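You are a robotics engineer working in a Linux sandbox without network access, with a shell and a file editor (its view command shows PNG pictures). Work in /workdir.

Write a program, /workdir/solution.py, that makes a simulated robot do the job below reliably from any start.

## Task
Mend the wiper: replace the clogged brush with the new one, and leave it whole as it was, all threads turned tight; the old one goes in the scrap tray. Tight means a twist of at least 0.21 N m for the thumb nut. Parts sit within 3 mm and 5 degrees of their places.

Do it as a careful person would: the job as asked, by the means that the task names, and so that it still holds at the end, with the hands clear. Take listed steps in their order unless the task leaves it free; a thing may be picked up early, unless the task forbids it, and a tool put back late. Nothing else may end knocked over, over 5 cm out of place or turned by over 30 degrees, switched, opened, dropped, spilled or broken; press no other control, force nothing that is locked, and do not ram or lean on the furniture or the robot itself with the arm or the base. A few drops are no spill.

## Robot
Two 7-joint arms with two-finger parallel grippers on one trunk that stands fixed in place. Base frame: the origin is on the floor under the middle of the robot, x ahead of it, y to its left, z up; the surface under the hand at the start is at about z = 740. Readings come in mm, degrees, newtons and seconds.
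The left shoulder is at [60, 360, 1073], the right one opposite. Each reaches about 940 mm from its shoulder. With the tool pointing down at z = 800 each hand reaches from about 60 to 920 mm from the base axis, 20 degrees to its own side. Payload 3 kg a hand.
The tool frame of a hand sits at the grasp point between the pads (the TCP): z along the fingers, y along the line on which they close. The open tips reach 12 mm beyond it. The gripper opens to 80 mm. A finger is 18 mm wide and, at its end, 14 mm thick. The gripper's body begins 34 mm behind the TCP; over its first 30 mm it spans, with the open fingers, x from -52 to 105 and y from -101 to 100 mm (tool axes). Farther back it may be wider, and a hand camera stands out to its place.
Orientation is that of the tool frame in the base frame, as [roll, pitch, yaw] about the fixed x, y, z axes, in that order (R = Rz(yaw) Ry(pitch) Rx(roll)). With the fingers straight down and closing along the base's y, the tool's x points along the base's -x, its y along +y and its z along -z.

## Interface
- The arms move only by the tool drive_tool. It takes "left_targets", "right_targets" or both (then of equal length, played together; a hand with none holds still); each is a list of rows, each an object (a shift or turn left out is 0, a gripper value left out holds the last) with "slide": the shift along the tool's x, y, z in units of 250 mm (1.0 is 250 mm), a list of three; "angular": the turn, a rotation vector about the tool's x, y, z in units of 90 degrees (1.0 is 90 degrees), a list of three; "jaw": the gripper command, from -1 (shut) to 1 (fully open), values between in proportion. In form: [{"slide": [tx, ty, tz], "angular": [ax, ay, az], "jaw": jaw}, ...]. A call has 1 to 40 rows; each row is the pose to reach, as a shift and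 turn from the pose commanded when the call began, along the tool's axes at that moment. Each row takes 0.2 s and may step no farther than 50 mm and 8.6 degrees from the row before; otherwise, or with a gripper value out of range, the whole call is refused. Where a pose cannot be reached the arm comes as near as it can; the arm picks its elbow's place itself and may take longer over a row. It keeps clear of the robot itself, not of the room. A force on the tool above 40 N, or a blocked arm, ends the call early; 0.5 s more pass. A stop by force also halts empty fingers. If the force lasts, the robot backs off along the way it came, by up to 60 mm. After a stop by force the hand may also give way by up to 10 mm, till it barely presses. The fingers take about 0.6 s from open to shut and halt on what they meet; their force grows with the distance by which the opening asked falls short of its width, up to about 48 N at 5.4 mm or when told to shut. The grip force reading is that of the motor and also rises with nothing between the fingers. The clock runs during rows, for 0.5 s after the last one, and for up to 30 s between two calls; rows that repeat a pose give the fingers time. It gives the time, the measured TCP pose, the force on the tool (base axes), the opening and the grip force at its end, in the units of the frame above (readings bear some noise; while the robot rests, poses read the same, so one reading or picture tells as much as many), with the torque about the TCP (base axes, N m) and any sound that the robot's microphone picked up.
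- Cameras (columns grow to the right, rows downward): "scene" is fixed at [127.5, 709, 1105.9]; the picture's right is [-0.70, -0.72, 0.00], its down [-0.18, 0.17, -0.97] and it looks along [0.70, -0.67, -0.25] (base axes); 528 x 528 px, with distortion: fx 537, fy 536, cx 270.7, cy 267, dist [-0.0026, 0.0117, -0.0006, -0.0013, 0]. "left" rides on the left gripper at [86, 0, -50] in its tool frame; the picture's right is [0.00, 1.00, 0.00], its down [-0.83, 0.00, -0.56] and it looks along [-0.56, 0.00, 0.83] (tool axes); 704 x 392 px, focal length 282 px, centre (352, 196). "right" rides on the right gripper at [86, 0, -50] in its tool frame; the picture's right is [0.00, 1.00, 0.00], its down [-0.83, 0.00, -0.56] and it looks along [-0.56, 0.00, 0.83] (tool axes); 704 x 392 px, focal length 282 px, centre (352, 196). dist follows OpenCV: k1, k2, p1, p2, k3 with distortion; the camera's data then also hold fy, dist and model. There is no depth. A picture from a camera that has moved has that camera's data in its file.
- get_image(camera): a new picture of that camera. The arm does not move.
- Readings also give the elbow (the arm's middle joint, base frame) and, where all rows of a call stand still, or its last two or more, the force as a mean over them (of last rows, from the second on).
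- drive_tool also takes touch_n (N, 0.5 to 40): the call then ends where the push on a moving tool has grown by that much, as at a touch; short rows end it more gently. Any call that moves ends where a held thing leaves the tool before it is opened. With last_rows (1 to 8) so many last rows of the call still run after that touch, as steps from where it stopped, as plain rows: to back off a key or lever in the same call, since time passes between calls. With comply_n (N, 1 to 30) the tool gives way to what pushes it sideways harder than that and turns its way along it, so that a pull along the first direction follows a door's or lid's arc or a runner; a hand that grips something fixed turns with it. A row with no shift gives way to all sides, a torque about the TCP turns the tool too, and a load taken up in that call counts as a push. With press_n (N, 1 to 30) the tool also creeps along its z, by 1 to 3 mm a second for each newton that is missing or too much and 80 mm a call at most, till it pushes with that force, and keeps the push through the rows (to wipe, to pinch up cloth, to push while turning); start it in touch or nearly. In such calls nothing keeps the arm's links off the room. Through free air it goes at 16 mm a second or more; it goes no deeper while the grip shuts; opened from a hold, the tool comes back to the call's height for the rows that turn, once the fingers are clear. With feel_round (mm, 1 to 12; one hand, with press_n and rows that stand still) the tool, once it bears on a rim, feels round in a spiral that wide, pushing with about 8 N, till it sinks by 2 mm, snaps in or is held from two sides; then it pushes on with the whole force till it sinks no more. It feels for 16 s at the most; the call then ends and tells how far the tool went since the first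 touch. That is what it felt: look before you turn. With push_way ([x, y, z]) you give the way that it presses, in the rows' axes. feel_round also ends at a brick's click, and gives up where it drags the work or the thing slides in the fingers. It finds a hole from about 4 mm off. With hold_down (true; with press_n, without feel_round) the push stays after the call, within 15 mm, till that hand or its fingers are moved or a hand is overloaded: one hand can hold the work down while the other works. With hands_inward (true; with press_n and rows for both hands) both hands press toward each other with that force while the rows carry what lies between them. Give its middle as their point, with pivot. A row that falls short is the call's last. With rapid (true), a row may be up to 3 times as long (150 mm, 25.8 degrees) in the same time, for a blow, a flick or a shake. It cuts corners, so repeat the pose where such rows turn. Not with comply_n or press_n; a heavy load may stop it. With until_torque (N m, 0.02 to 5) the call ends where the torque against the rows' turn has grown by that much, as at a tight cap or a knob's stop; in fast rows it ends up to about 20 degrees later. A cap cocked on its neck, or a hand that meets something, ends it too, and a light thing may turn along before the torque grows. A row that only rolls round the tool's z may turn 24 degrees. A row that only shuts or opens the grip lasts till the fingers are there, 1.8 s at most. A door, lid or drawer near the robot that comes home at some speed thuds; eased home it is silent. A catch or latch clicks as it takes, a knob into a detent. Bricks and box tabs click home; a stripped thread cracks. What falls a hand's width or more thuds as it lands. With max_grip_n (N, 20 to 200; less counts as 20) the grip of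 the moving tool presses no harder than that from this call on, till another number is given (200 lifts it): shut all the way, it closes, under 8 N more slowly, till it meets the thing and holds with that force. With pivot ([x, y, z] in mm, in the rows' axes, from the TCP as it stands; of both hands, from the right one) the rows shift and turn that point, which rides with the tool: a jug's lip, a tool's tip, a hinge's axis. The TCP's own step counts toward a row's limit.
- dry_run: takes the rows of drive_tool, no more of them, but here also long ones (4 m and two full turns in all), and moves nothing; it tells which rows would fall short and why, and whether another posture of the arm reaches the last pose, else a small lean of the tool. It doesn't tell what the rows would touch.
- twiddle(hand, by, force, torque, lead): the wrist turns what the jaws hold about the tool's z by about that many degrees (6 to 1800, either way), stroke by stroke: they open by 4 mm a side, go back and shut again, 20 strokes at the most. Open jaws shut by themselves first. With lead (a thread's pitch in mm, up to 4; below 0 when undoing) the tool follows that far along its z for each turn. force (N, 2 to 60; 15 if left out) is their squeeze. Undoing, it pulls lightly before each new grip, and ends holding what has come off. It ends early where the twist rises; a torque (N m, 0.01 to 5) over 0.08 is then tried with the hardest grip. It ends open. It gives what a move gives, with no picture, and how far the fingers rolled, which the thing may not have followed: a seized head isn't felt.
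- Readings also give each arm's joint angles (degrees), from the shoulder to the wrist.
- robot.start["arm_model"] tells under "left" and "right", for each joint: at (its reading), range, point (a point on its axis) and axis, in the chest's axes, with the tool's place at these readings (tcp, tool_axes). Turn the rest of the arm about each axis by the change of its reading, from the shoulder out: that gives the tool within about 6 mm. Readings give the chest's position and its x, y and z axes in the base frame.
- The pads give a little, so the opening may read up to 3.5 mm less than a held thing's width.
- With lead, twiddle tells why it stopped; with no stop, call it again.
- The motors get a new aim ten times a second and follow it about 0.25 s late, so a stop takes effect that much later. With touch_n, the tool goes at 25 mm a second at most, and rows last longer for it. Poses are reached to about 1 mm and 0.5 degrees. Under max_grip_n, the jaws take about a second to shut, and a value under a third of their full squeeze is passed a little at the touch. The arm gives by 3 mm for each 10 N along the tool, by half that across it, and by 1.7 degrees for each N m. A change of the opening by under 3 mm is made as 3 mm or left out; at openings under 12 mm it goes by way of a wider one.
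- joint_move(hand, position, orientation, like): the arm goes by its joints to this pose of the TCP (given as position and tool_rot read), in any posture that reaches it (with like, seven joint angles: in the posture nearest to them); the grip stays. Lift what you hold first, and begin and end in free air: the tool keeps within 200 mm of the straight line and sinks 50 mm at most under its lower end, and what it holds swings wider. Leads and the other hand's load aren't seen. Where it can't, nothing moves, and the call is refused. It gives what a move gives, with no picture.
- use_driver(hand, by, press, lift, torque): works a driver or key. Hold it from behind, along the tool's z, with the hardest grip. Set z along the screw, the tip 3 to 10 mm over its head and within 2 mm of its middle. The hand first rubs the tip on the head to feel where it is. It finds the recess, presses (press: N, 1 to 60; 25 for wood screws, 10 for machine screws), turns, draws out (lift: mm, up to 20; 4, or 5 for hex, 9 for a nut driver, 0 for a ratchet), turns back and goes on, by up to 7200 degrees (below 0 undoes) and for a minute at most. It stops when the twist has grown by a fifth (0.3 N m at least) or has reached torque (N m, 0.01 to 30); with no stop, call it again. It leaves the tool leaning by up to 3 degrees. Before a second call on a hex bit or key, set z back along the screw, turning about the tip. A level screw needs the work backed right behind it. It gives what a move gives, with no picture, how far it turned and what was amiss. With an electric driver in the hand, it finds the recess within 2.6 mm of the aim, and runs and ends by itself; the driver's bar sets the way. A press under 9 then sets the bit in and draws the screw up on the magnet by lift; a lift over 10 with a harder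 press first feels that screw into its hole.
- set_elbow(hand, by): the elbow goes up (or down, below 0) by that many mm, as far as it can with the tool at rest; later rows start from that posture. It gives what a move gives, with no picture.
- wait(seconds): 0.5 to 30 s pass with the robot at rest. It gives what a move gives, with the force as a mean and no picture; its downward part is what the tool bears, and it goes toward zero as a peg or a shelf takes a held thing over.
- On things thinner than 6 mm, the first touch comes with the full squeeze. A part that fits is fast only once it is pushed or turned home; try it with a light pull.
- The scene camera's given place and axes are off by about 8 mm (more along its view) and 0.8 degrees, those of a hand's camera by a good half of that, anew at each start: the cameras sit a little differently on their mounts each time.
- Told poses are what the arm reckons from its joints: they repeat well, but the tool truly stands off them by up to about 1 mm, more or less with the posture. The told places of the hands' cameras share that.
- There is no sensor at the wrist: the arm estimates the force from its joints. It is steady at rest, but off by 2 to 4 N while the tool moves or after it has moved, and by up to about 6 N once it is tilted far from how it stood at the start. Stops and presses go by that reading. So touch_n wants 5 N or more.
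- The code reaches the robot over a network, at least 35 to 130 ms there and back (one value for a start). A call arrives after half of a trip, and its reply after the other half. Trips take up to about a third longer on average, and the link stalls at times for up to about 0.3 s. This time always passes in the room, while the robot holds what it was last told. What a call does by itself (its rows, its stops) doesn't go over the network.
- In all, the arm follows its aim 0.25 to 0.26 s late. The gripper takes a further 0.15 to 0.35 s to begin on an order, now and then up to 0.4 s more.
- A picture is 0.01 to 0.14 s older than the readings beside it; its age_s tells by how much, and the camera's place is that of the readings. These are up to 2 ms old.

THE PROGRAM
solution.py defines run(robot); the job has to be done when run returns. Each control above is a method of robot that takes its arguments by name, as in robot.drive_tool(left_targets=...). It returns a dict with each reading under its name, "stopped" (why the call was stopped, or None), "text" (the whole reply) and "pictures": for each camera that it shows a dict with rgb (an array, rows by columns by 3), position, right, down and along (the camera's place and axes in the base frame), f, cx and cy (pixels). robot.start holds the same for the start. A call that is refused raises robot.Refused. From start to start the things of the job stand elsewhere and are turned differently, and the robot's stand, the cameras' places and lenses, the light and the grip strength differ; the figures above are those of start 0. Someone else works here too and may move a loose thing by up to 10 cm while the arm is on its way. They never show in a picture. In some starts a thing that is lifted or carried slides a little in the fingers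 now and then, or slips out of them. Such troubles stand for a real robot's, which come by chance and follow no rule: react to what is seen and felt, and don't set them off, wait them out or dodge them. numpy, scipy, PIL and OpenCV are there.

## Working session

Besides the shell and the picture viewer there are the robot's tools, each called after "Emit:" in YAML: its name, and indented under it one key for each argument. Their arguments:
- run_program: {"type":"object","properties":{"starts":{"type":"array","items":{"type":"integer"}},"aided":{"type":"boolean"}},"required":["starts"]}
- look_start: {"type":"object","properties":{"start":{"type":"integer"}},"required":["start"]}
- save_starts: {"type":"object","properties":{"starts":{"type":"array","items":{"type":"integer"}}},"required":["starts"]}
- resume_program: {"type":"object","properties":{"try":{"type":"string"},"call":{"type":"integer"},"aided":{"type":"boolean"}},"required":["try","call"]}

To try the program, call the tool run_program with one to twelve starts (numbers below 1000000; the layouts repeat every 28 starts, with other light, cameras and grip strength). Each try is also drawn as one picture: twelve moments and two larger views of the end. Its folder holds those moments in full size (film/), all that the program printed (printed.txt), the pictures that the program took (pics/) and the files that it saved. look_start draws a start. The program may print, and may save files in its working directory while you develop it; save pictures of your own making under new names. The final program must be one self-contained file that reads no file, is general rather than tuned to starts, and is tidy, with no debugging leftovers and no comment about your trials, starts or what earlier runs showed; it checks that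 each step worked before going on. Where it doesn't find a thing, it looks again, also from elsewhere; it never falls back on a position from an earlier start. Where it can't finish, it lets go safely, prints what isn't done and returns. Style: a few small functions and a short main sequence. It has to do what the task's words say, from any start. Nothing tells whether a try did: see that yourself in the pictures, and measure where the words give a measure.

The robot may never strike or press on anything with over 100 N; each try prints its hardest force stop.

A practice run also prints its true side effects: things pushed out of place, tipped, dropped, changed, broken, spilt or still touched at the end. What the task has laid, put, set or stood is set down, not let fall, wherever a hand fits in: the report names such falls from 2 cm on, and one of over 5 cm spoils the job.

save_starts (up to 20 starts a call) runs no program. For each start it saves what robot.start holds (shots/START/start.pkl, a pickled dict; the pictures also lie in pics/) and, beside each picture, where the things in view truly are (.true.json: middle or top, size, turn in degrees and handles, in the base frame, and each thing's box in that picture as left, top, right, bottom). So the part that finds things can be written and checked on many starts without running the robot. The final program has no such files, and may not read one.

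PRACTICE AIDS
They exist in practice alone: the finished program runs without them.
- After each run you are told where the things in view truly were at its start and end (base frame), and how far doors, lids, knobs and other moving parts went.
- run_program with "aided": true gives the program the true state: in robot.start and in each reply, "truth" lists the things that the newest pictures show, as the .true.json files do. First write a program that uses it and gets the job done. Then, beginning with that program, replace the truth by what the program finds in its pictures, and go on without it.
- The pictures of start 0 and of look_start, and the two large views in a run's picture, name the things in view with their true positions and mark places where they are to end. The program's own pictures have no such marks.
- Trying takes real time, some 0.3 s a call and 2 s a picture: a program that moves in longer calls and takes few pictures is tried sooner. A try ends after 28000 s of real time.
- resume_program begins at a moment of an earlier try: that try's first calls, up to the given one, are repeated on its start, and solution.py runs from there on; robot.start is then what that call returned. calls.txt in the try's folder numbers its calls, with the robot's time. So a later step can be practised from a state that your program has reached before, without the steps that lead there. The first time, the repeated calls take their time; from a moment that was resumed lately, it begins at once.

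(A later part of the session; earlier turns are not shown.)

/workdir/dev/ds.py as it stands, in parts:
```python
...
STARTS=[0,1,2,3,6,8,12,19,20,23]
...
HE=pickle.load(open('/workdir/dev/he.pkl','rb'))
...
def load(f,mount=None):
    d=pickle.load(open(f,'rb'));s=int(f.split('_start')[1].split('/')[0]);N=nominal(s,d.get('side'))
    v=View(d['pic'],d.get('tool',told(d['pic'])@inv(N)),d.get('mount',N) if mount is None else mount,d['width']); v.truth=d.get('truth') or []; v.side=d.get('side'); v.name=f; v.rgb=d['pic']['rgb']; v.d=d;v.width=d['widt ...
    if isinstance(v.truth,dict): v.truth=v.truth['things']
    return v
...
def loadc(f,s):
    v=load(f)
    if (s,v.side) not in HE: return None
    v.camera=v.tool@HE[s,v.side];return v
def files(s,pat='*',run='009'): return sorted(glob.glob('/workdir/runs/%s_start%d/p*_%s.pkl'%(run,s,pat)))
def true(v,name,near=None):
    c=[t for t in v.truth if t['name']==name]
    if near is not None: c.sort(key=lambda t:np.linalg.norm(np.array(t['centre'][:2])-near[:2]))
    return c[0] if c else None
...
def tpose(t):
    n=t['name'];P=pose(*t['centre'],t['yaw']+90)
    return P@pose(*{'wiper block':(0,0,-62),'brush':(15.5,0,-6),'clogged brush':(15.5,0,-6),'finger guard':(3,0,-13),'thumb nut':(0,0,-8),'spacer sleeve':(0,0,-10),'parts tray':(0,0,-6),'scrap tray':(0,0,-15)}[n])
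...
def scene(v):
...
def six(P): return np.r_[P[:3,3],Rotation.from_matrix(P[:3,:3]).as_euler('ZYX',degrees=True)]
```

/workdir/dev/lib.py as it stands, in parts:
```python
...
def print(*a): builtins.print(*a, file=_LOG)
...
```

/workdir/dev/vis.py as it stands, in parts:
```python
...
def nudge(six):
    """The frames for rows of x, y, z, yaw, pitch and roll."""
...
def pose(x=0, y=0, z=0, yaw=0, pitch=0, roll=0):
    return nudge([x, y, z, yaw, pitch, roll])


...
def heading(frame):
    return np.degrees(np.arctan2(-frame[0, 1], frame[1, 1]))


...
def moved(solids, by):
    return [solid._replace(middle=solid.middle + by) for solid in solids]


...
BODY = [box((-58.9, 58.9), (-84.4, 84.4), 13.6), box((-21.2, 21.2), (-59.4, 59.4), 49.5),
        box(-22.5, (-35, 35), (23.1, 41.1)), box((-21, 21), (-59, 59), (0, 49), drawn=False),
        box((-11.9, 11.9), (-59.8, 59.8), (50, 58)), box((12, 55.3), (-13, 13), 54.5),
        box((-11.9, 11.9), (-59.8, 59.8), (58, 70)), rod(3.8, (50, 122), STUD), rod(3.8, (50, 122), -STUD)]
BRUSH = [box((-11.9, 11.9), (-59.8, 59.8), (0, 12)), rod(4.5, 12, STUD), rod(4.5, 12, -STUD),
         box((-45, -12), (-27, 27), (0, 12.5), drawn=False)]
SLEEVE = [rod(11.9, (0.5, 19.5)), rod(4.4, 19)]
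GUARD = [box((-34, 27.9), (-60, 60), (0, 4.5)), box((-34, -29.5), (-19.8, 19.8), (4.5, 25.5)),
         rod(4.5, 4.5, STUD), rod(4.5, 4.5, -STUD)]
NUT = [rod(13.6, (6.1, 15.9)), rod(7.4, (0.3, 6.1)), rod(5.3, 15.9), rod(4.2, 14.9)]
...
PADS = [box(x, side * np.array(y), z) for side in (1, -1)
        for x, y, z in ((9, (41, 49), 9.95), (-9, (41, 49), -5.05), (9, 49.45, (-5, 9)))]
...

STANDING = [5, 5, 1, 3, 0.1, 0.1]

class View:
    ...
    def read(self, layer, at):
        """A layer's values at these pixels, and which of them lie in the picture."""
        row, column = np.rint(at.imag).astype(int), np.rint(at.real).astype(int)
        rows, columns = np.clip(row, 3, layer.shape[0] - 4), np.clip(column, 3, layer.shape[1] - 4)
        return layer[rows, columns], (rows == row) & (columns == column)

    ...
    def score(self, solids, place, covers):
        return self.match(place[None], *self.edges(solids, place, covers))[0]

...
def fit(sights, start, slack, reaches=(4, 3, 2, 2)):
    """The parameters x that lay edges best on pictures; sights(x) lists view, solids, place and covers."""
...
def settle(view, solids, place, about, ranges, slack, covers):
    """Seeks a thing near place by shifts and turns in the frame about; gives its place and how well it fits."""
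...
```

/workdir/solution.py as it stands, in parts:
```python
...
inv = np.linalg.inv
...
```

View /tmp/a.png

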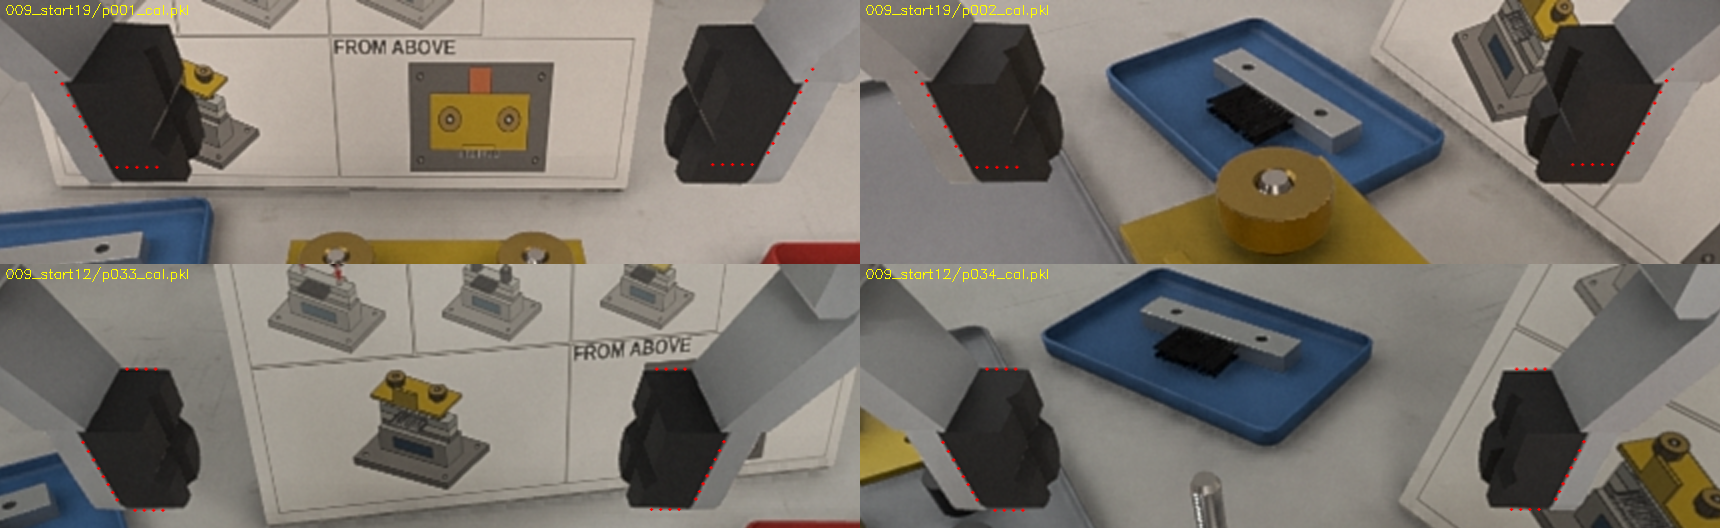

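```bash
cd /workdir/dev; export OMP_NUM_THREADS=1 OPENBLAS_NUM_THREADS=1
cat > t11.py <<'E'
from ds import *
import sys,time
rng=np.random.default_rng(1);out={}
def calibrate(views, solids, place, mount, tilt):
    def sights(x):
        for view in views:
            view.camera = view.tool @ nudge(x[6:]) @ mount
        return [(view, solids, place @ nudge(x[:6]), view.fingers) for view in views]
    x = fit(sights, np.zeros(12), [5, 5, 3, 3, tilt, tilt, 2, 2, 0.01, 0.7, 0.7, 0.7], (6,5,4,3,2,2,2))
    return nudge(x[6:]) @ mount, place @ nudge(x[:6]), min(view.score(*sight) for view, *sight in sights(x)),x
for s in STARTS:
    fs=files(s,'cal')
    for i in range(0,len(fs),5):
        vs=[load(f) for f in fs[i:i+5]];W,sol,_=scene(vs[0]);v=vs[0]
        P,sc=settle(v,PADS,v.tool,v.camera,[14,14,20,0,0,0],[5,5,8,.01,.01,.01],[])
        M0=inv(P)@v.camera;o='%2d %5s '%(s,vs[0].side)
        v.camera=v.tool@M0
        W0,s0=settle(v,sol,W@pose(*rng.normal(0,3,2)),W,[12,12,0,4,0,0],[5,5,1,3,.01,.01],v.fingers)
        for tilt in (.01,.5):
            M,W1,sc,x=calibrate(vs,sol,W0,M0,tilt)
            E=np.array([six(inv(W1@pose(z=110))@settle(v,sol,W1,W1,[0]*6,[5,5,1,3,.01,.01],v.fingers)[0]@pose(z=110))[:3] for v in vs])
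            o+='| %s %.2f %s sd %.2f '%(six(inv(W@pose(z=110))@W1@pose(z=110)),sc,x[6:8],np.sqrt((E**2).sum(1).mean()))
        out[s,v.side]=M
        print(o,flush=True)
pickle.dump(out,open('he.pkl','wb'))
E
python t11.py
```

```text
 0  left | [-0.09  0.08 -0.18  0.01 -0.01 -0.  ] 0.66 [ 0.16 -0.34] sd 0.29 | [-0.18  0.09 -0.05  0.01 -0.22 -0.01] 0.66 [ 0.27 -0.31] sd 0.27 
 0 right | [ 0.45  0.3   0.92  0.06 -0.    0.  ] 0.66 [-0.06  0.38] sd 0.25 | [ 0.31  0.35  1.01  0.07 -0.15 -0.05] 0.66 [-0.06  0.44] sd 0.25 
 1  left | [-0.38 -0.09 -1.31 -0.02 -0.    0.  ] 0.62 [0.09 0.1 ] sd 0.23 | [-0.41 -0.11 -1.27 -0.06 -0.    0.2 ] 0.63 [ 0.08 -0.03] sd 0.21 
 1 right | [ 0.21  0.12 -0.8  -0.55 -0.01  0.  ] 0.64 [-0.06 -0.03] sd 0.40 | [-0.    0.03 -0.64 -0.6  -0.27  0.08] 0.62 [ 0.04 -0.09] sd 0.38 
 2  left | [ 0.02  0.   -0.71 -0.01 -0.    0.01] 0.65 [ 0.2 -0.2] sd 0.35 | [-0.03 -0.06 -0.66 -0.06 -0.1   0.17] 0.64 [ 0.27 -0.31] sd 0.32 
 2 right | [ 0.95  0.55  0.3   0.12 -0.    0.  ] 0.60 [0.37 0.04] sd 0.41 | [ 0.89  0.5   0.37  0.11 -0.07  0.04] 0.60 [ 0.39 -0.01] sd 0.41 
 3  left | [ 0.21  0.6  -0.7   0.09 -0.01  0.  ] 0.65 [0.04 0.3 ] sd 0.15 | [ 0.12  0.58 -0.57  0.05 -0.22  0.1 ] 0.64 [0.15 0.24] sd 0.13 
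 3 right | [ 0.16  0.08  0.15  0.07 -0.    0.  ] 0.60 [-0.12  0.25] sd 0.48 | [ 0.03 -0.1   0.26  0.02 -0.18  0.15] 0.60 [-0.08  0.11] sd 0.42 
 6  left | [ 0.17  0.67 -0.44  0.69  0.    0.  ] 0.68 [-0.1   0.17] sd 0.32 | [ 0.19  0.62 -0.45  0.64  0.03  0.11] 0.68 [-0.12  0.09] sd 0.32 
 6 right | [ 0.1  -0.2  -0.18 -0.29 -0.01  0.  ] 0.67 [0.25 0.45] sd 0.19 | [ 0.03 -0.29 -0.06 -0.35 -0.16  0.19] 0.67 [0.32 0.3 ] sd 0.17 
 8  left | [ 0.34 -0.06 -0.28 -0.33  0.    0.  ] 0.68 [ 0.01 -0.02] sd 0.31 | [ 0.29 -0.24 -0.3  -0.44 -0.01  0.22] 0.63 [ 0.11 -0.2 ] sd 0.31 
 8 right | [ 0.34  0.21 -1.12  0.16  0.   -0.  ] 0.66 [-0.22  0.16] sd 0.43 | [ 0.42  0.37 -1.17  0.18  0.1  -0.14] 0.67 [-0.25  0.33] sd 0.40 
12  left | [-0.69 -0.34 -0.85  0.36  0.   -0.  ] 0.67 [ 0.25 -0.44] sd 0.41 | [-0.71 -0.34 -0.85  0.3   0.07  0.17] 0.67 [ 0.23 -0.56] sd 0.39 
12 right | [ 0.17 -2.16  0.24 -0.99  0.    0.  ] 0.59 [ 0.4  -0.04] sd 0.86 | [ 0.23 -2.34  0.16 -1.03  0.1   0.15] 0.59 [ 0.43 -0.18] sd 0.89 
19  left | [ 0.8   0.17 -0.   -0.44  0.    0.  ] 0.60 [-0.57  0.05] sd 0.85 | [ 0.86  0.12 -0.07 -0.49  0.14  0.09] 0.60 [-0.7   0.03] sd 0.83 
19 right | [-0.48  0.67  0.03 -0.1   0.    0.  ] 0.67 [-0.13  0.48] sd 0.35 | [-0.51  0.6   0.06 -0.14 -0.01  0.25] 0.65 [-0.12  0.31] sd 0.30 
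20 right | [ 0.21  0.32 -0.31 -0.16 -0.    0.01] 0.67 [ 0.04 -0.01] sd 0.38 | [ 0.18  0.2  -0.23 -0.25 -0.1   0.27] 0.66 [ 0.03 -0.2 ] sd 0.37 
23  left | [ 0.08 -0.2  -0.29 -0.19 -0.01 -0.  ] 0.65 [-0.02  0.05] sd 0.25 | [ 0.02 -0.21 -0.19 -0.2  -0.17  0.04] 0.64 [0.05 0.03] sd 0.25 
23 right | [ 0.2   0.44  0.03  0.29  0.   -0.  ] 0.69 [-0.03 -0.01] sd 0.40 | [ 0.23  0.52  0.    0.31  0.03 -0.07] 0.68 [-0.03  0.05] sd 0.37 
```

```bash
cd /workdir/dev; export OMP_NUM_THREADS=1 OPENBLAS_NUM_THREADS=1
cat > q6.py <<'E'
from ds import *
for s,i in((12,5),(8,5),(3,5)):
    vs=[loadc(f,s) for f in files(s,'cal')[i:i+5]];W,sol,_=scene(vs[0]);M=HE[s,vs[0].side]
    print({k:v for k,v in vs[0].d['pic'].items() if k!='rgb'})
    W,_=settle(vs[4],sol,W,W,[4,4,0,2,0,0],[5,5,1,3,.01,.01],vs[4].fingers)
    def sights(x):
        for v in vs: v.camera=v.tool@nudge(x[4:10])@M;v.focal=282.5+x[10];v.centre=complex(vs[0].d['pic']['cx']+x[11],vs[0].d['pic']['cy']+x[12])
        return [(v,sol,W@pose(*x[:4]),v.fingers) for v in vs]
    for sl in (.001,5):
        x=fit(sights,np.zeros(13),[5,5,3,3,3,3,.01,1,1,1,sl,sl,sl],(5,4,3,2,2,2));sights(x);W1=W@pose(*x[:4])
        print(s,x,[six(inv(W1@pose(z=110))@settle(v,sol,W1,W1,[0]*6,[5,5,1,3,.01,.01],v.fingers)[0]@pose(z=110))[:4] for v in vs])
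E
python q6.py | sed 's/array//g'; cat ../runs/009_start12/pics/*right.json 2>/dev/null | head -c 600
```

```text
{'position': ([ 587.2,   -0.3, 1007.4]), 'right': ([ 0.  ,  1.  , -0.01]), 'down': ([0.83, 0.  , 0.56]), 'along': ([ 0.56, -0.01, -0.83]), 'f': 282.5, 'cx': 352.0, 'cy': 196.0, 'age_s': 0.088}
12 [ 0.04  0.06  0.49  0.09 -0.03  0.15 -0.   -0.06 -0.02  0.08 -0.   -0.   -0.  ] [([-0.43,  0.01,  0.62,  0.12]), ([ 0.06,  0.34, -0.29, -0.07]), ([-0.11,  1.44,  0.31, -0.  ]), ([ 0.61, -0.37, -0.27, -0.1 ]), ([ 0.02, -0.01, -0.47,  0.01])]
12 [ 0.25  0.25  1.44  0.09 -0.97 -0.42 -0.    0.02  0.1   0.2  -1.29 -1.31 -0.39] [([-0.43,  0.05,  0.77,  0.12]), ([ 0.06,  0.66, -0.47, -0.03]), ([-0.08,  0.83,  0.27,  0.02]), ([ 0.29, -0.51, -0.22, -0.11]), ([ 0.27, -0.18, -0.57,  0.  ])]
{'position': ([ 585.6,  100.2, 1009.5]), 'right': ([-0.,  1., -0.]), 'down': ([0.83, 0.  , 0.56]), 'along': ([ 0.56,  0.  , -0.83]), 'f': 282.5, 'cx': 352.0, 'cy': 196.0, 'age_s': 0.021}
8 [ 0.15  0.15 -0.4  -0.13  0.04 -0.16  0.    0.05 -0.03 -0.08  0.   -0.    0.  ] [([-0.29,  0.09,  0.67,  0.05]), ([ 0.05,  0.16, -0.09, -0.07]), ([ 0.01, -0.02, -0.05, -0.03]), ([-0.35,  0.04,  0.01,  0.29]), ([-0.08, -0.19,  0.39,  0.02])]
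8 [ 0.16  0.09 -1.14 -0.21  0.54 -0.53  0.    0.24 -0.14  0.06  1.2  -1.01  0.46] [([-0.2 ,  0.08,  0.36,  0.03]), ([ 0.03,  0.03, -0.15, -0.08]), ([ 0.05,  0.03, -0.26, -0.07]), ([ 0.04,  0.11, -0.06,  0.16]), ([-0.11, -0.21,  0.25,  0.01])]
{'position': ([ 589.7,   -0.4, 1010.4]), 'right': ([ 0.,  1., -0.]), 'down': ([ 0.83, -0.  ,  0.56]), 'along': ([ 0.56, -0.  , -0.83]), 'f': 282.5, 'cx': 352.0, 'cy': 196.0, 'age_s': 0.022}
3 [ 0.04  0.18  0.07  0.08 -0.04  0.15 -0.   -0.08  0.06  0.07 -0.   -0.   -0.  ] [([-0.36,  0.03,  0.36,  0.1 ]), ([ 0.13,  0.81, -0.25,  0.  ]), ([ 0.13,  0.06, -0.16, -0.  ]), ([ 0.11, -0.19, -0.02, -0.09]), ([-0.14, -0.13, -0.05,  0.04])]
3 [ 0.06  0.17  0.08  0.06  0.1   0.01 -0.   -0.03  0.12  0.12  0.26 -0.36 -0.35] [([-0.3 ,  0.04,  0.3 ,  0.1 ]), ([ 0.12,  0.79, -0.24,  0.  ]), ([ 0.12,  0.07, -0.14,  0.01]), ([ 0.09, -0.19,  0.  , -0.11]), ([-0.13, -0.14, -0.06,  0.04])]
{"position": [460.1, -215.4, 1078.9], "right": [0.0054, 1.0, 0.0003], "down": [0.8279, -0.0046, 0.5608], "along": [0.5608, -0.0028, -0.8279], "f": 282.5, "cx": 352.0, "cy": 196.0, "age_s": 0.087}{"position": [587.2, -0.3, 1007.4], "right": [0.0025, 1.0, -0.0084], "down": [0.8278, 0.0026, 0.5612], "along": [0.5612, -0.0084, -0.8276], "f": 282.5, "cx": 352.0, "cy": 196.0, "age_s": 0.088}{"position": [701.4, -77.4, 948.2], "right": [-0.8658, 0.5003, -0.0002], "down": [0.4155, 0.7193, 0.5568], "along": [0.2787, 0.482, -0.8307], "f": 282.5, "cx": 352.0, "cy": 196.0, "age_s": 0.09}{"position": [702.
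```

```bash
cd /workdir/dev; export OMP_NUM_THREADS=1 OPENBLAS_NUM_THREADS=1
python - <<'E'
s=open('vis.py').read()
a=s.index('def calibrate')
s=s[:a]+'''def pad_mount(view):
    """The camera's mount that puts the wide open pads where the picture shows them."""
    tool, _ = settle(view, PADS, view.tool, view.camera, [14, 14, 20, 0, 0, 0], [5, 5, 8, 0.01, 0.01, 0.01], [])
    return inv(tool) @ view.camera


def refine_mount(views, mount, solids, place):
    """The camera's mount under which views of one thing from several sides agree, and the worst of their scores."""
    def sights(x):
        for view in views:
            view.camera = view.tool @ nudge(x[4:]) @ mount
        return [(view, solids, place @ pose(*x[:4]), view.fingers) for view in views]

    x = fit(sights, np.zeros(10), [5, 5, 3, 3, 1, 1, 0.01, 0.7, 0.7, 0.7], (6, 5, 4, 3, 2, 2, 2))
    return nudge(x[4:]) @ mount, min(view.score(*sight) for view, *sight in sights(x))
'''
s=s.replace("STANDING = [5, 5, 1, 3, 0.1, 0.1]","STANDING = [5, 5, 1, 3, 0.01, 0.01]")
open('vis.py','w').write(s)
E
cat > t12.py <<'E'
from ds import *
import sys
for s in (1,6,0):
    for f in files(s,'nut_over')+files(s,'nut_turn')+files(s,'nut_tight')+files(s,'nut_done'):
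        v=loadc(f,s);W=tpose(true(v,'wiper block'));n=true(v,'thumb nut',v.tool[:3,3]);k=36*np.sign(n['centre'][1]-W[1,3])
        sol=list(BODY)+moved(BRUSH,[0,0,70])+moved(GUARD,[0,0,102.2])+moved(SLEEVE,[0,36,82.1])+moved(SLEEVE,[0,-36,82.1])
        for t in v.truth:
            if t['name']=='thumb nut' and t is not n and t['centre'][2]>800: sol+=moved(NUT,[0,-k,106.8])
        h0=n['centre'][2]-748
        P0=W@pose(0,k,h0)
        W1,sc=settle(v,sol,W,W,[4,4,0,2,0,0],STANDING,v.fingers+[(NUT,P0)])
        P0=W1@pose(0,k,h0+1.5)
        P,s2=settle(v,NUT,P0,P0,[0,0,5,0,0,0],[.3,.3,5,.01,.3,.3],v.fingers+[(sol,W1)])
        print(s,f[-17:-4],'yaw %4.0f z %.0f'%(heading(v.tool),v.tool[2,3]),'W',six(inv(W)@W1)[:4],'%.2f'%sc,'stud-tcp',(inv(v.tool)@W1@pose(0,k,115))[:2,3],'nut',six(inv(W1)@P)[:3]-[0,k,0],h0,'%.2f'%s2)
E
python t12.py
```

```text
1 p006_nut_over yaw  -25 z 891 W [-0.21 -0.11 -2.12 -0.29] 0.63 stud-tcp [0.25 0.08] nut [  0.04   0.05 106.88] 107.0 0.60
1 p012_nut_over yaw  -85 z 890 W [ 0.23  0.61 -1.67 -0.36] 0.78 stud-tcp [ 1.22 -0.1 ] nut [ -0.12  -0.23 106.93] 107.0 0.80
1 p072_nut_turn yaw   85 z 868 W [-0.61 -0.12 -1.37 -0.33] 0.77 stud-tcp [1.   0.29] nut [  0.3    0.16 113.41] 113.0 0.75
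1 p073_nut_turn yaw   85 z 867 W [-0.86 -0.84 -1.5  -0.53] 0.74 stud-tcp [-0.89 -0.02] nut [  0.34   0.16 112.2 ] 112.0 0.76
1 p074_nut_turn yaw   85 z 866 W [-1.12 -0.75 -1.28 -0.53] 0.71 stud-tcp [0.58 0.16] nut [  0.35   0.16 111.04] 111.0 0.75
1 p075_nut_turn yaw   85 z 865 W [-1.24 -0.92 -1.3  -0.49] 0.73 stud-tcp [1.56 1.01] nut [  0.32   0.16 109.83] 110.0 0.72
1 p076_nut_turn yaw   85 z 864 W [-1.16 -0.98 -1.09 -0.45] 0.73 stud-tcp [-0.48  0.36] nut [  0.32   0.1  108.76] 109.0 0.76
1 p084_nut_turn yaw   26 z 874 W [-0.37  0.34 -1.28 -0.21] 0.57 stud-tcp [0.34 0.01] nut [  0.08  -0.47 113.34] 113.0 0.62
1 p085_nut_turn yaw   25 z 872 W [-0.22  0.21 -1.01 -0.23] 0.63 stud-tcp [-0.12  0.26] nut [  0.07  -0.43 112.21] 112.0 0.62
1 p086_nut_turn yaw   25 z 871 W [-0.6   0.06 -1.11 -0.24] 0.60 stud-tcp [0.09 1.11] nut [  0.02  -0.47 111.06] 111.0 0.64
1 p087_nut_turn yaw   25 z 870 W [-0.42  0.03 -1.19 -0.17] 0.61 stud-tcp [-0.03 -0.14] nut [  0.04  -0.42 109.92] 110.0 0.65
1 p088_nut_turn yaw   25 z 869 W [-0.4   0.11 -1.06 -0.25] 0.60 stud-tcp [-0.37  0.87] nut [  0.02  -0.39 108.74] 109.0 0.65
1 077_nut_tight yaw   19 z 863 W [-0.61 -0.25 -1.53 -0.24] 0.65 stud-tcp [ 2.32 -0.06] nut [  0.08   0.1  107.14] 107.0 0.71
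1 089_nut_tight yaw  -57 z 862 W [ 0.15  0.09 -1.48 -0.09] 0.71 stud-tcp [ 1.24 -0.01] nut [  0.16  -0.08 107.05] 107.0 0.71
1 p078_nut_done yaw   19 z 908 W [-0.36 -0.37 -1.13 -0.21] 0.72 stud-tcp [ 1.88 -0.87] nut [  0.     0.2  107.25] 107.0 0.54
1 p090_nut_done yaw  -57 z 907 W [ 0.01 -0.06 -1.18  0.14] 0.66 stud-tcp [ 0.76 -0.97] nut [  0.24  -0.01 106.8 ] 107.0 0.65
6 p006_nut_over yaw  -25 z 891 W [ 0.48  0.31 -0.42  0.35] 0.74 stud-tcp [0.13 0.39] nut [ -0.11  -0.09 106.9 ] 107.0 0.67
6 p017_nut_over yaw  -85 z 890 W [ 0.32  0.35 -0.18 -0.31] 0.79 stud-tcp [0.12 0.7 ] nut [ -0.12  -0.17 107.03] 107.0 0.87
6 p072_nut_turn yaw   85 z 870 W [ 0.26 -0.13 -0.19  0.05] 0.76 stud-tcp [0.72 0.08] nut [ -0.53   0.27 113.41] 113.0 0.73
6 p073_nut_turn yaw   85 z 868 W [ 0.26 -0.31  0.38  0.07] 0.75 stud-tcp [-0.05 -0.81] nut [ -0.56   0.23 112.32] 112.0 0.74
6 p074_nut_turn yaw   85 z 868 W [ 0.59 -0.2  -0.07  0.08] 0.73 stud-tcp [ 0.44 -0.1 ] nut [ -0.57   0.3  111.16] 111.0 0.73
6 p075_nut_turn yaw   85 z 867 W [-0.01 -0.3  -0.28 -0.06] 0.73 stud-tcp [ 0.1  -0.95] nut [ -0.49   0.19 109.99] 110.0 0.73
6 p076_nut_turn yaw   85 z 865 W [ 0.53  0.74 -0.13 -0.  ] 0.76 stud-tcp [-0.9   0.02] nut [ -0.53   0.15 108.81] 109.0 0.75
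6 p084_nut_turn yaw   25 z 872 W [ 0.16 -0.47 -0.71 -0.4 ] 0.69 stud-tcp [0.34 1.82] nut [ -0.28  -0.28 113.34] 113.0 0.70
6 p085_nut_turn yaw   25 z 871 W [ 0.91 -0.65 -0.8  -0.56] 0.69 stud-tcp [ 0.51 -0.21] nut [ -0.25  -0.21 112.06] 112.0 0.69
6 p086_nut_turn yaw   25 z 870 W [ 0.78 -1.21 -0.95 -0.47] 0.65 stud-tcp [-0.23 -1.23] nut [ -0.25  -0.24 110.95] 111.0 0.72
6 p087_nut_turn yaw   25 z 869 W [ 1.46 -0.18 -1.31 -0.44] 0.69 stud-tcp [-0.71  0.03] nut [ -0.2   -0.28 109.84] 110.0 0.71
6 p088_nut_turn yaw   25 z 868 W [ 0.02 -0.79 -0.53 -0.74] 0.68 stud-tcp [ 0.13 -1.17] nut [ -0.14  -0.3  108.44] 109.0 0.68
6 077_nut_tight yaw   52 z 863 W [0.47 0.57 0.08 0.33] 0.72 stud-tcp [-0.95 -0.46] nut [ -0.29   0.38 108.  ] 108.0 0.67
6 089_nut_tight yaw  -40 z 862 W [ 0.38 -0.36 -0.3  -0.65] 0.69 stud-tcp [3.34 0.43] nut [ -0.24  -0.05 107.73] 108.0 0.76
6 p078_nut_done yaw   52 z 907 W [ 0.53  0.34 -0.13  0.46] 0.76 stud-tcp [-0.93 -0.87] nut [ -0.42   0.24 108.08] 108.0 0.67
6 p090_nut_done yaw  -40 z 907 W [-0.05 -0.48 -0.41 -0.77] 0.74 stud-tcp [3.12 0.14] nut [ -0.2   -0.11 107.45] 108.0 0.69
0 p006_nut_over yaw  -25 z 890 W [ 0.2  -0.08 -0.1  -0.24] 0.67 stud-tcp [-0.51 -0.19] nut [ -0.16   0.12 106.85] 107.0 0.61
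0 p012_nut_over yaw  -85 z 891 W [ 0.64  0.37 -0.24 -0.11] 0.77 stud-tcp [0.08 2.2 ] nut [ -0.15   0.06 107.07] 107.0 0.84
```

```bash
cd /workdir; grep -h -B1 "snap .* guard_grip" runs/009_start*/log.txt | grep -o " w [0-9. ]*" | tr '\n' ';'; echo; grep -h -B1 "snap .* sleeve_grip" runs/009_start*/log.txt | grep -o " w [0-9. ]*" | tr '\n' ';'; echo; grep -h -B1 "snap .* \(old\|new\)_grip" runs/009_start*/log.txt | grep -o " w [0-9. ]*" | tr '\n' ';'; echo; grep -h ">>" runs/009_start*/log.txt runs/01[34]*/log.txt | sed 's/[0-9.-]\+/N/g' | cut -c1-230 | sort | uniq -c | sort -rn | head -20
```

```text
 w 4.5 47.9 ; w 4.4 43.4 ; w 4.6 47.1 ; w 4.4 40.9 ; w 4.4 43.4 ; w 4.6 36.4 ; w 4.5 35.9 ; w 4.5 42.9 ; w 4.6 48.7 ;
 w 23.0 48.4 ; w 23.0 48.2 ; w 23.2 43.1 ; w 23.2 42.6 ; w 23.2 47.3 ; w 23.2 47.2 ; w 23.2 41.2 ; w 23.2 41.2 ; w 23.1 42.7 ; w 23.1 42.6 ; w 23.2 36.0 ; w 23.2 36.2 ; w 23.2 35.8 ; w 23.2 36.1 ; w 23.1 42.5 ; w 23.5 43.0 ; w 23.4 49.6 ; w 23.2 48.8 ;
 w 49.6 47.8 ; w 49.3 48.2 ; w 49.6 42.8 ; w 49.2 43.0 ; w 49.6 46.6 ; w 49.2 46.7 ; w 49.6 41.1 ; w 49.2 40.3 ; w 49.5 43.6 ; w 49.6 35.4 ; w 49.4 35.6 ; w 49.6 36.0 ; w 49.3 36.2 ; w 49.6 43.2 ; w 49.4 43.0 ; w 49.6 48.8 ; w 49.2 49.2 ;
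     76    >> stopped in row N (left hand): the force on the tool changed by as much as was asked; the commanded pose now lies on the row's line, as far along as the tool got
     22    >> stopped in row N (right hand): the force on the tool changed by as much as was asked; the commanded pose now lies on the row's line, as far along as the tool got
      3    >> stopped in row N (left hand): the torque grew by the amount asked; the commanded pose is now the measured one
      1    >> stopped in row N (right hand): the torque grew by the amount asked; the commanded pose is now the measured one
      1    >> stopped in row N (right hand): the held thing left the tool; the commanded pose is now the measured one
      1    >> stopped in row N (left hand): the held thing left the tool; the commanded pose is now the measured one
      1    >> heard: thud
```

```bash
cd /workdir; ls runs | tail -8; cat runs/014*/printed.txt | cut -c1-260 | head -40; cat solution.py | tail -45
```

```text
009_start3
009_start6
009_start8
010_start1
011_start1
012_start1
013_start1
014_start1
                return stopped

    def look(self):
        reply = self.reply2 = self.robot.get_image(camera=self.side)
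        view = View(reply["pictures"][self.side], self.tool, self.width)
        view.camera = view.told @ self.mount
        return view

import builtins
_LOG = open("log.txt", "w", buffering=1)
def log(*a): builtins.print(*a, file=_LOG)
np.set_printoptions(suppress=True, precision=2, linewidth=170)
def nut(h):
    h.look(); T=h.reply2['truth']; T=T['things'] if isinstance(T,dict) else T
    n=sorted([t for t in T if t['name']=='thumb nut'],key=lambda t:-t['centre'][1])[0]
    w=[t for t in T if t['name']=='wiper block'][0]
    return n['centre'][2],n['yaw'],w['centre'][:2],w['yaw']
def run(robot):
    h=Hand(robot,'left'); h.mount=nudge([-0.9,-2.84,-7.22,-0.39,-0.18,0.08])
    W=pose((744.7,49.9,739))
    sol=BODY+moved(BRUSH,[0,0,70])+moved(GUARD,[0,0,102.2])+moved(NUT,[0,36,106.8])+moved(NUT,[0,-36,106.8])
    def centre(yaw,z=121):
        nonlocal W
        for i in range(4):
            W,sc=settle(h.look(),sol,W,W,[3,3,0,2,0,0],[5,5,.7,3,.1,.1])
            T=W@pose((0,36,z),yaw)@DOWN
            e=T[:3,3]-h.tool[:3,3]
            if np.linalg.norm(e[:2])<.25 and abs(e[2])<1: break
            h.go(T,step=15)
    MT=nudge([86.2,0,-50.45,90,0,-34.2])
    def P(): return (h.look().told@inv(MT))[:3,3]
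    h.go(W@pose((0,36,160),70)@DOWN,jaw=38)
    for d in ([0,0,-10],[.5,0,0],[0,.5,0],[0,0,0],[-.5,0,0],[0,0,-3],[0,0,0]):
        h.go(pose(d)@h.tool); a=h.tool[:3,3]; b=P(); c=P(); h.read(robot.wait(seconds=.5)); e=h.tool[:3,3]; f=P(); h.read(robot.wait(seconds=1)); log(d,a,b-a,c-a,e-a,f-a,h.tool[:3,3]-a)
    centre(70)
    def short(): return [l for l in h.reply['text'].split('\n') if not l.startswith(('left_','right_','chest','left joints'))]
    for tq in (.35,.4,.5,.6,.8):
        h.read(robot.twiddle(hand='left',by=40,force=60,torque=tq,lead=1.25)); log(tq,short(),nut(h)); centre(70)
    centre(20)
    h.drive([row(np.eye(4),0)]); h.read(robot.wait(seconds=1)); log('grip',heading(h.tool),h.twist,h.width)
    for i in range(40):
        h.drive([row(pose(yaw=-1))]); t=h.twist
        log('ccw %.1f'%(heading(h.tool)-i-1),t,h.width,nut(h) if i%4==3 else '')
    h.drive([row(np.eye(4),38)])
    h.go(up(50)@h.tool)
```

```bash
cd /workdir; cut -c1-420 runs/014_start1/log.txt | sed -n 8,13p; grep -h "twiddle\|rolled\|rose" runs/013_start1/log.txt | cut -c1-300 | head -12
```

```text
0.35 ['time_s: 168.6', 'fingers rolled: 1.0', 'strokes: 2', 'stopped: the twist at the wrist rose to the torque asked for'] (855.0, -111.0, [745.0, 50.0], -90.0)
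0.4 ['time_s: 186.5', 'fingers rolled: 1.0', 'strokes: 2', 'stopped: the twist at the wrist rose to the torque asked for'] (855.0, -113.0, [745.0, 50.0], -90.0)
0.5 ['time_s: 204.3', 'fingers rolled: 21.0', 'strokes: 2', 'stopped: the twist at the wrist rose to the torque asked for'] (855.0, -120.0, [745.0, 50.0], -90.0)
0.6 ['time_s: 215.5', 'fingers rolled: 40.0', 'strokes: 1'] (855.0, -121.0, [745.0, 50.0], -90.0)
0.8 ['time_s: 225.3', 'fingers rolled: 40.0', 'strokes: 1'] (855.0, -122.0, [745.0, 50.0], -90.0)
grip 19.90000000000002 -0.18 26.8
fingers rolled: 41.0
stopped: the twist at the wrist rose to the torque asked for
fingers rolled: 2.0
stopped: the twist at the wrist rose to the torque asked for
```

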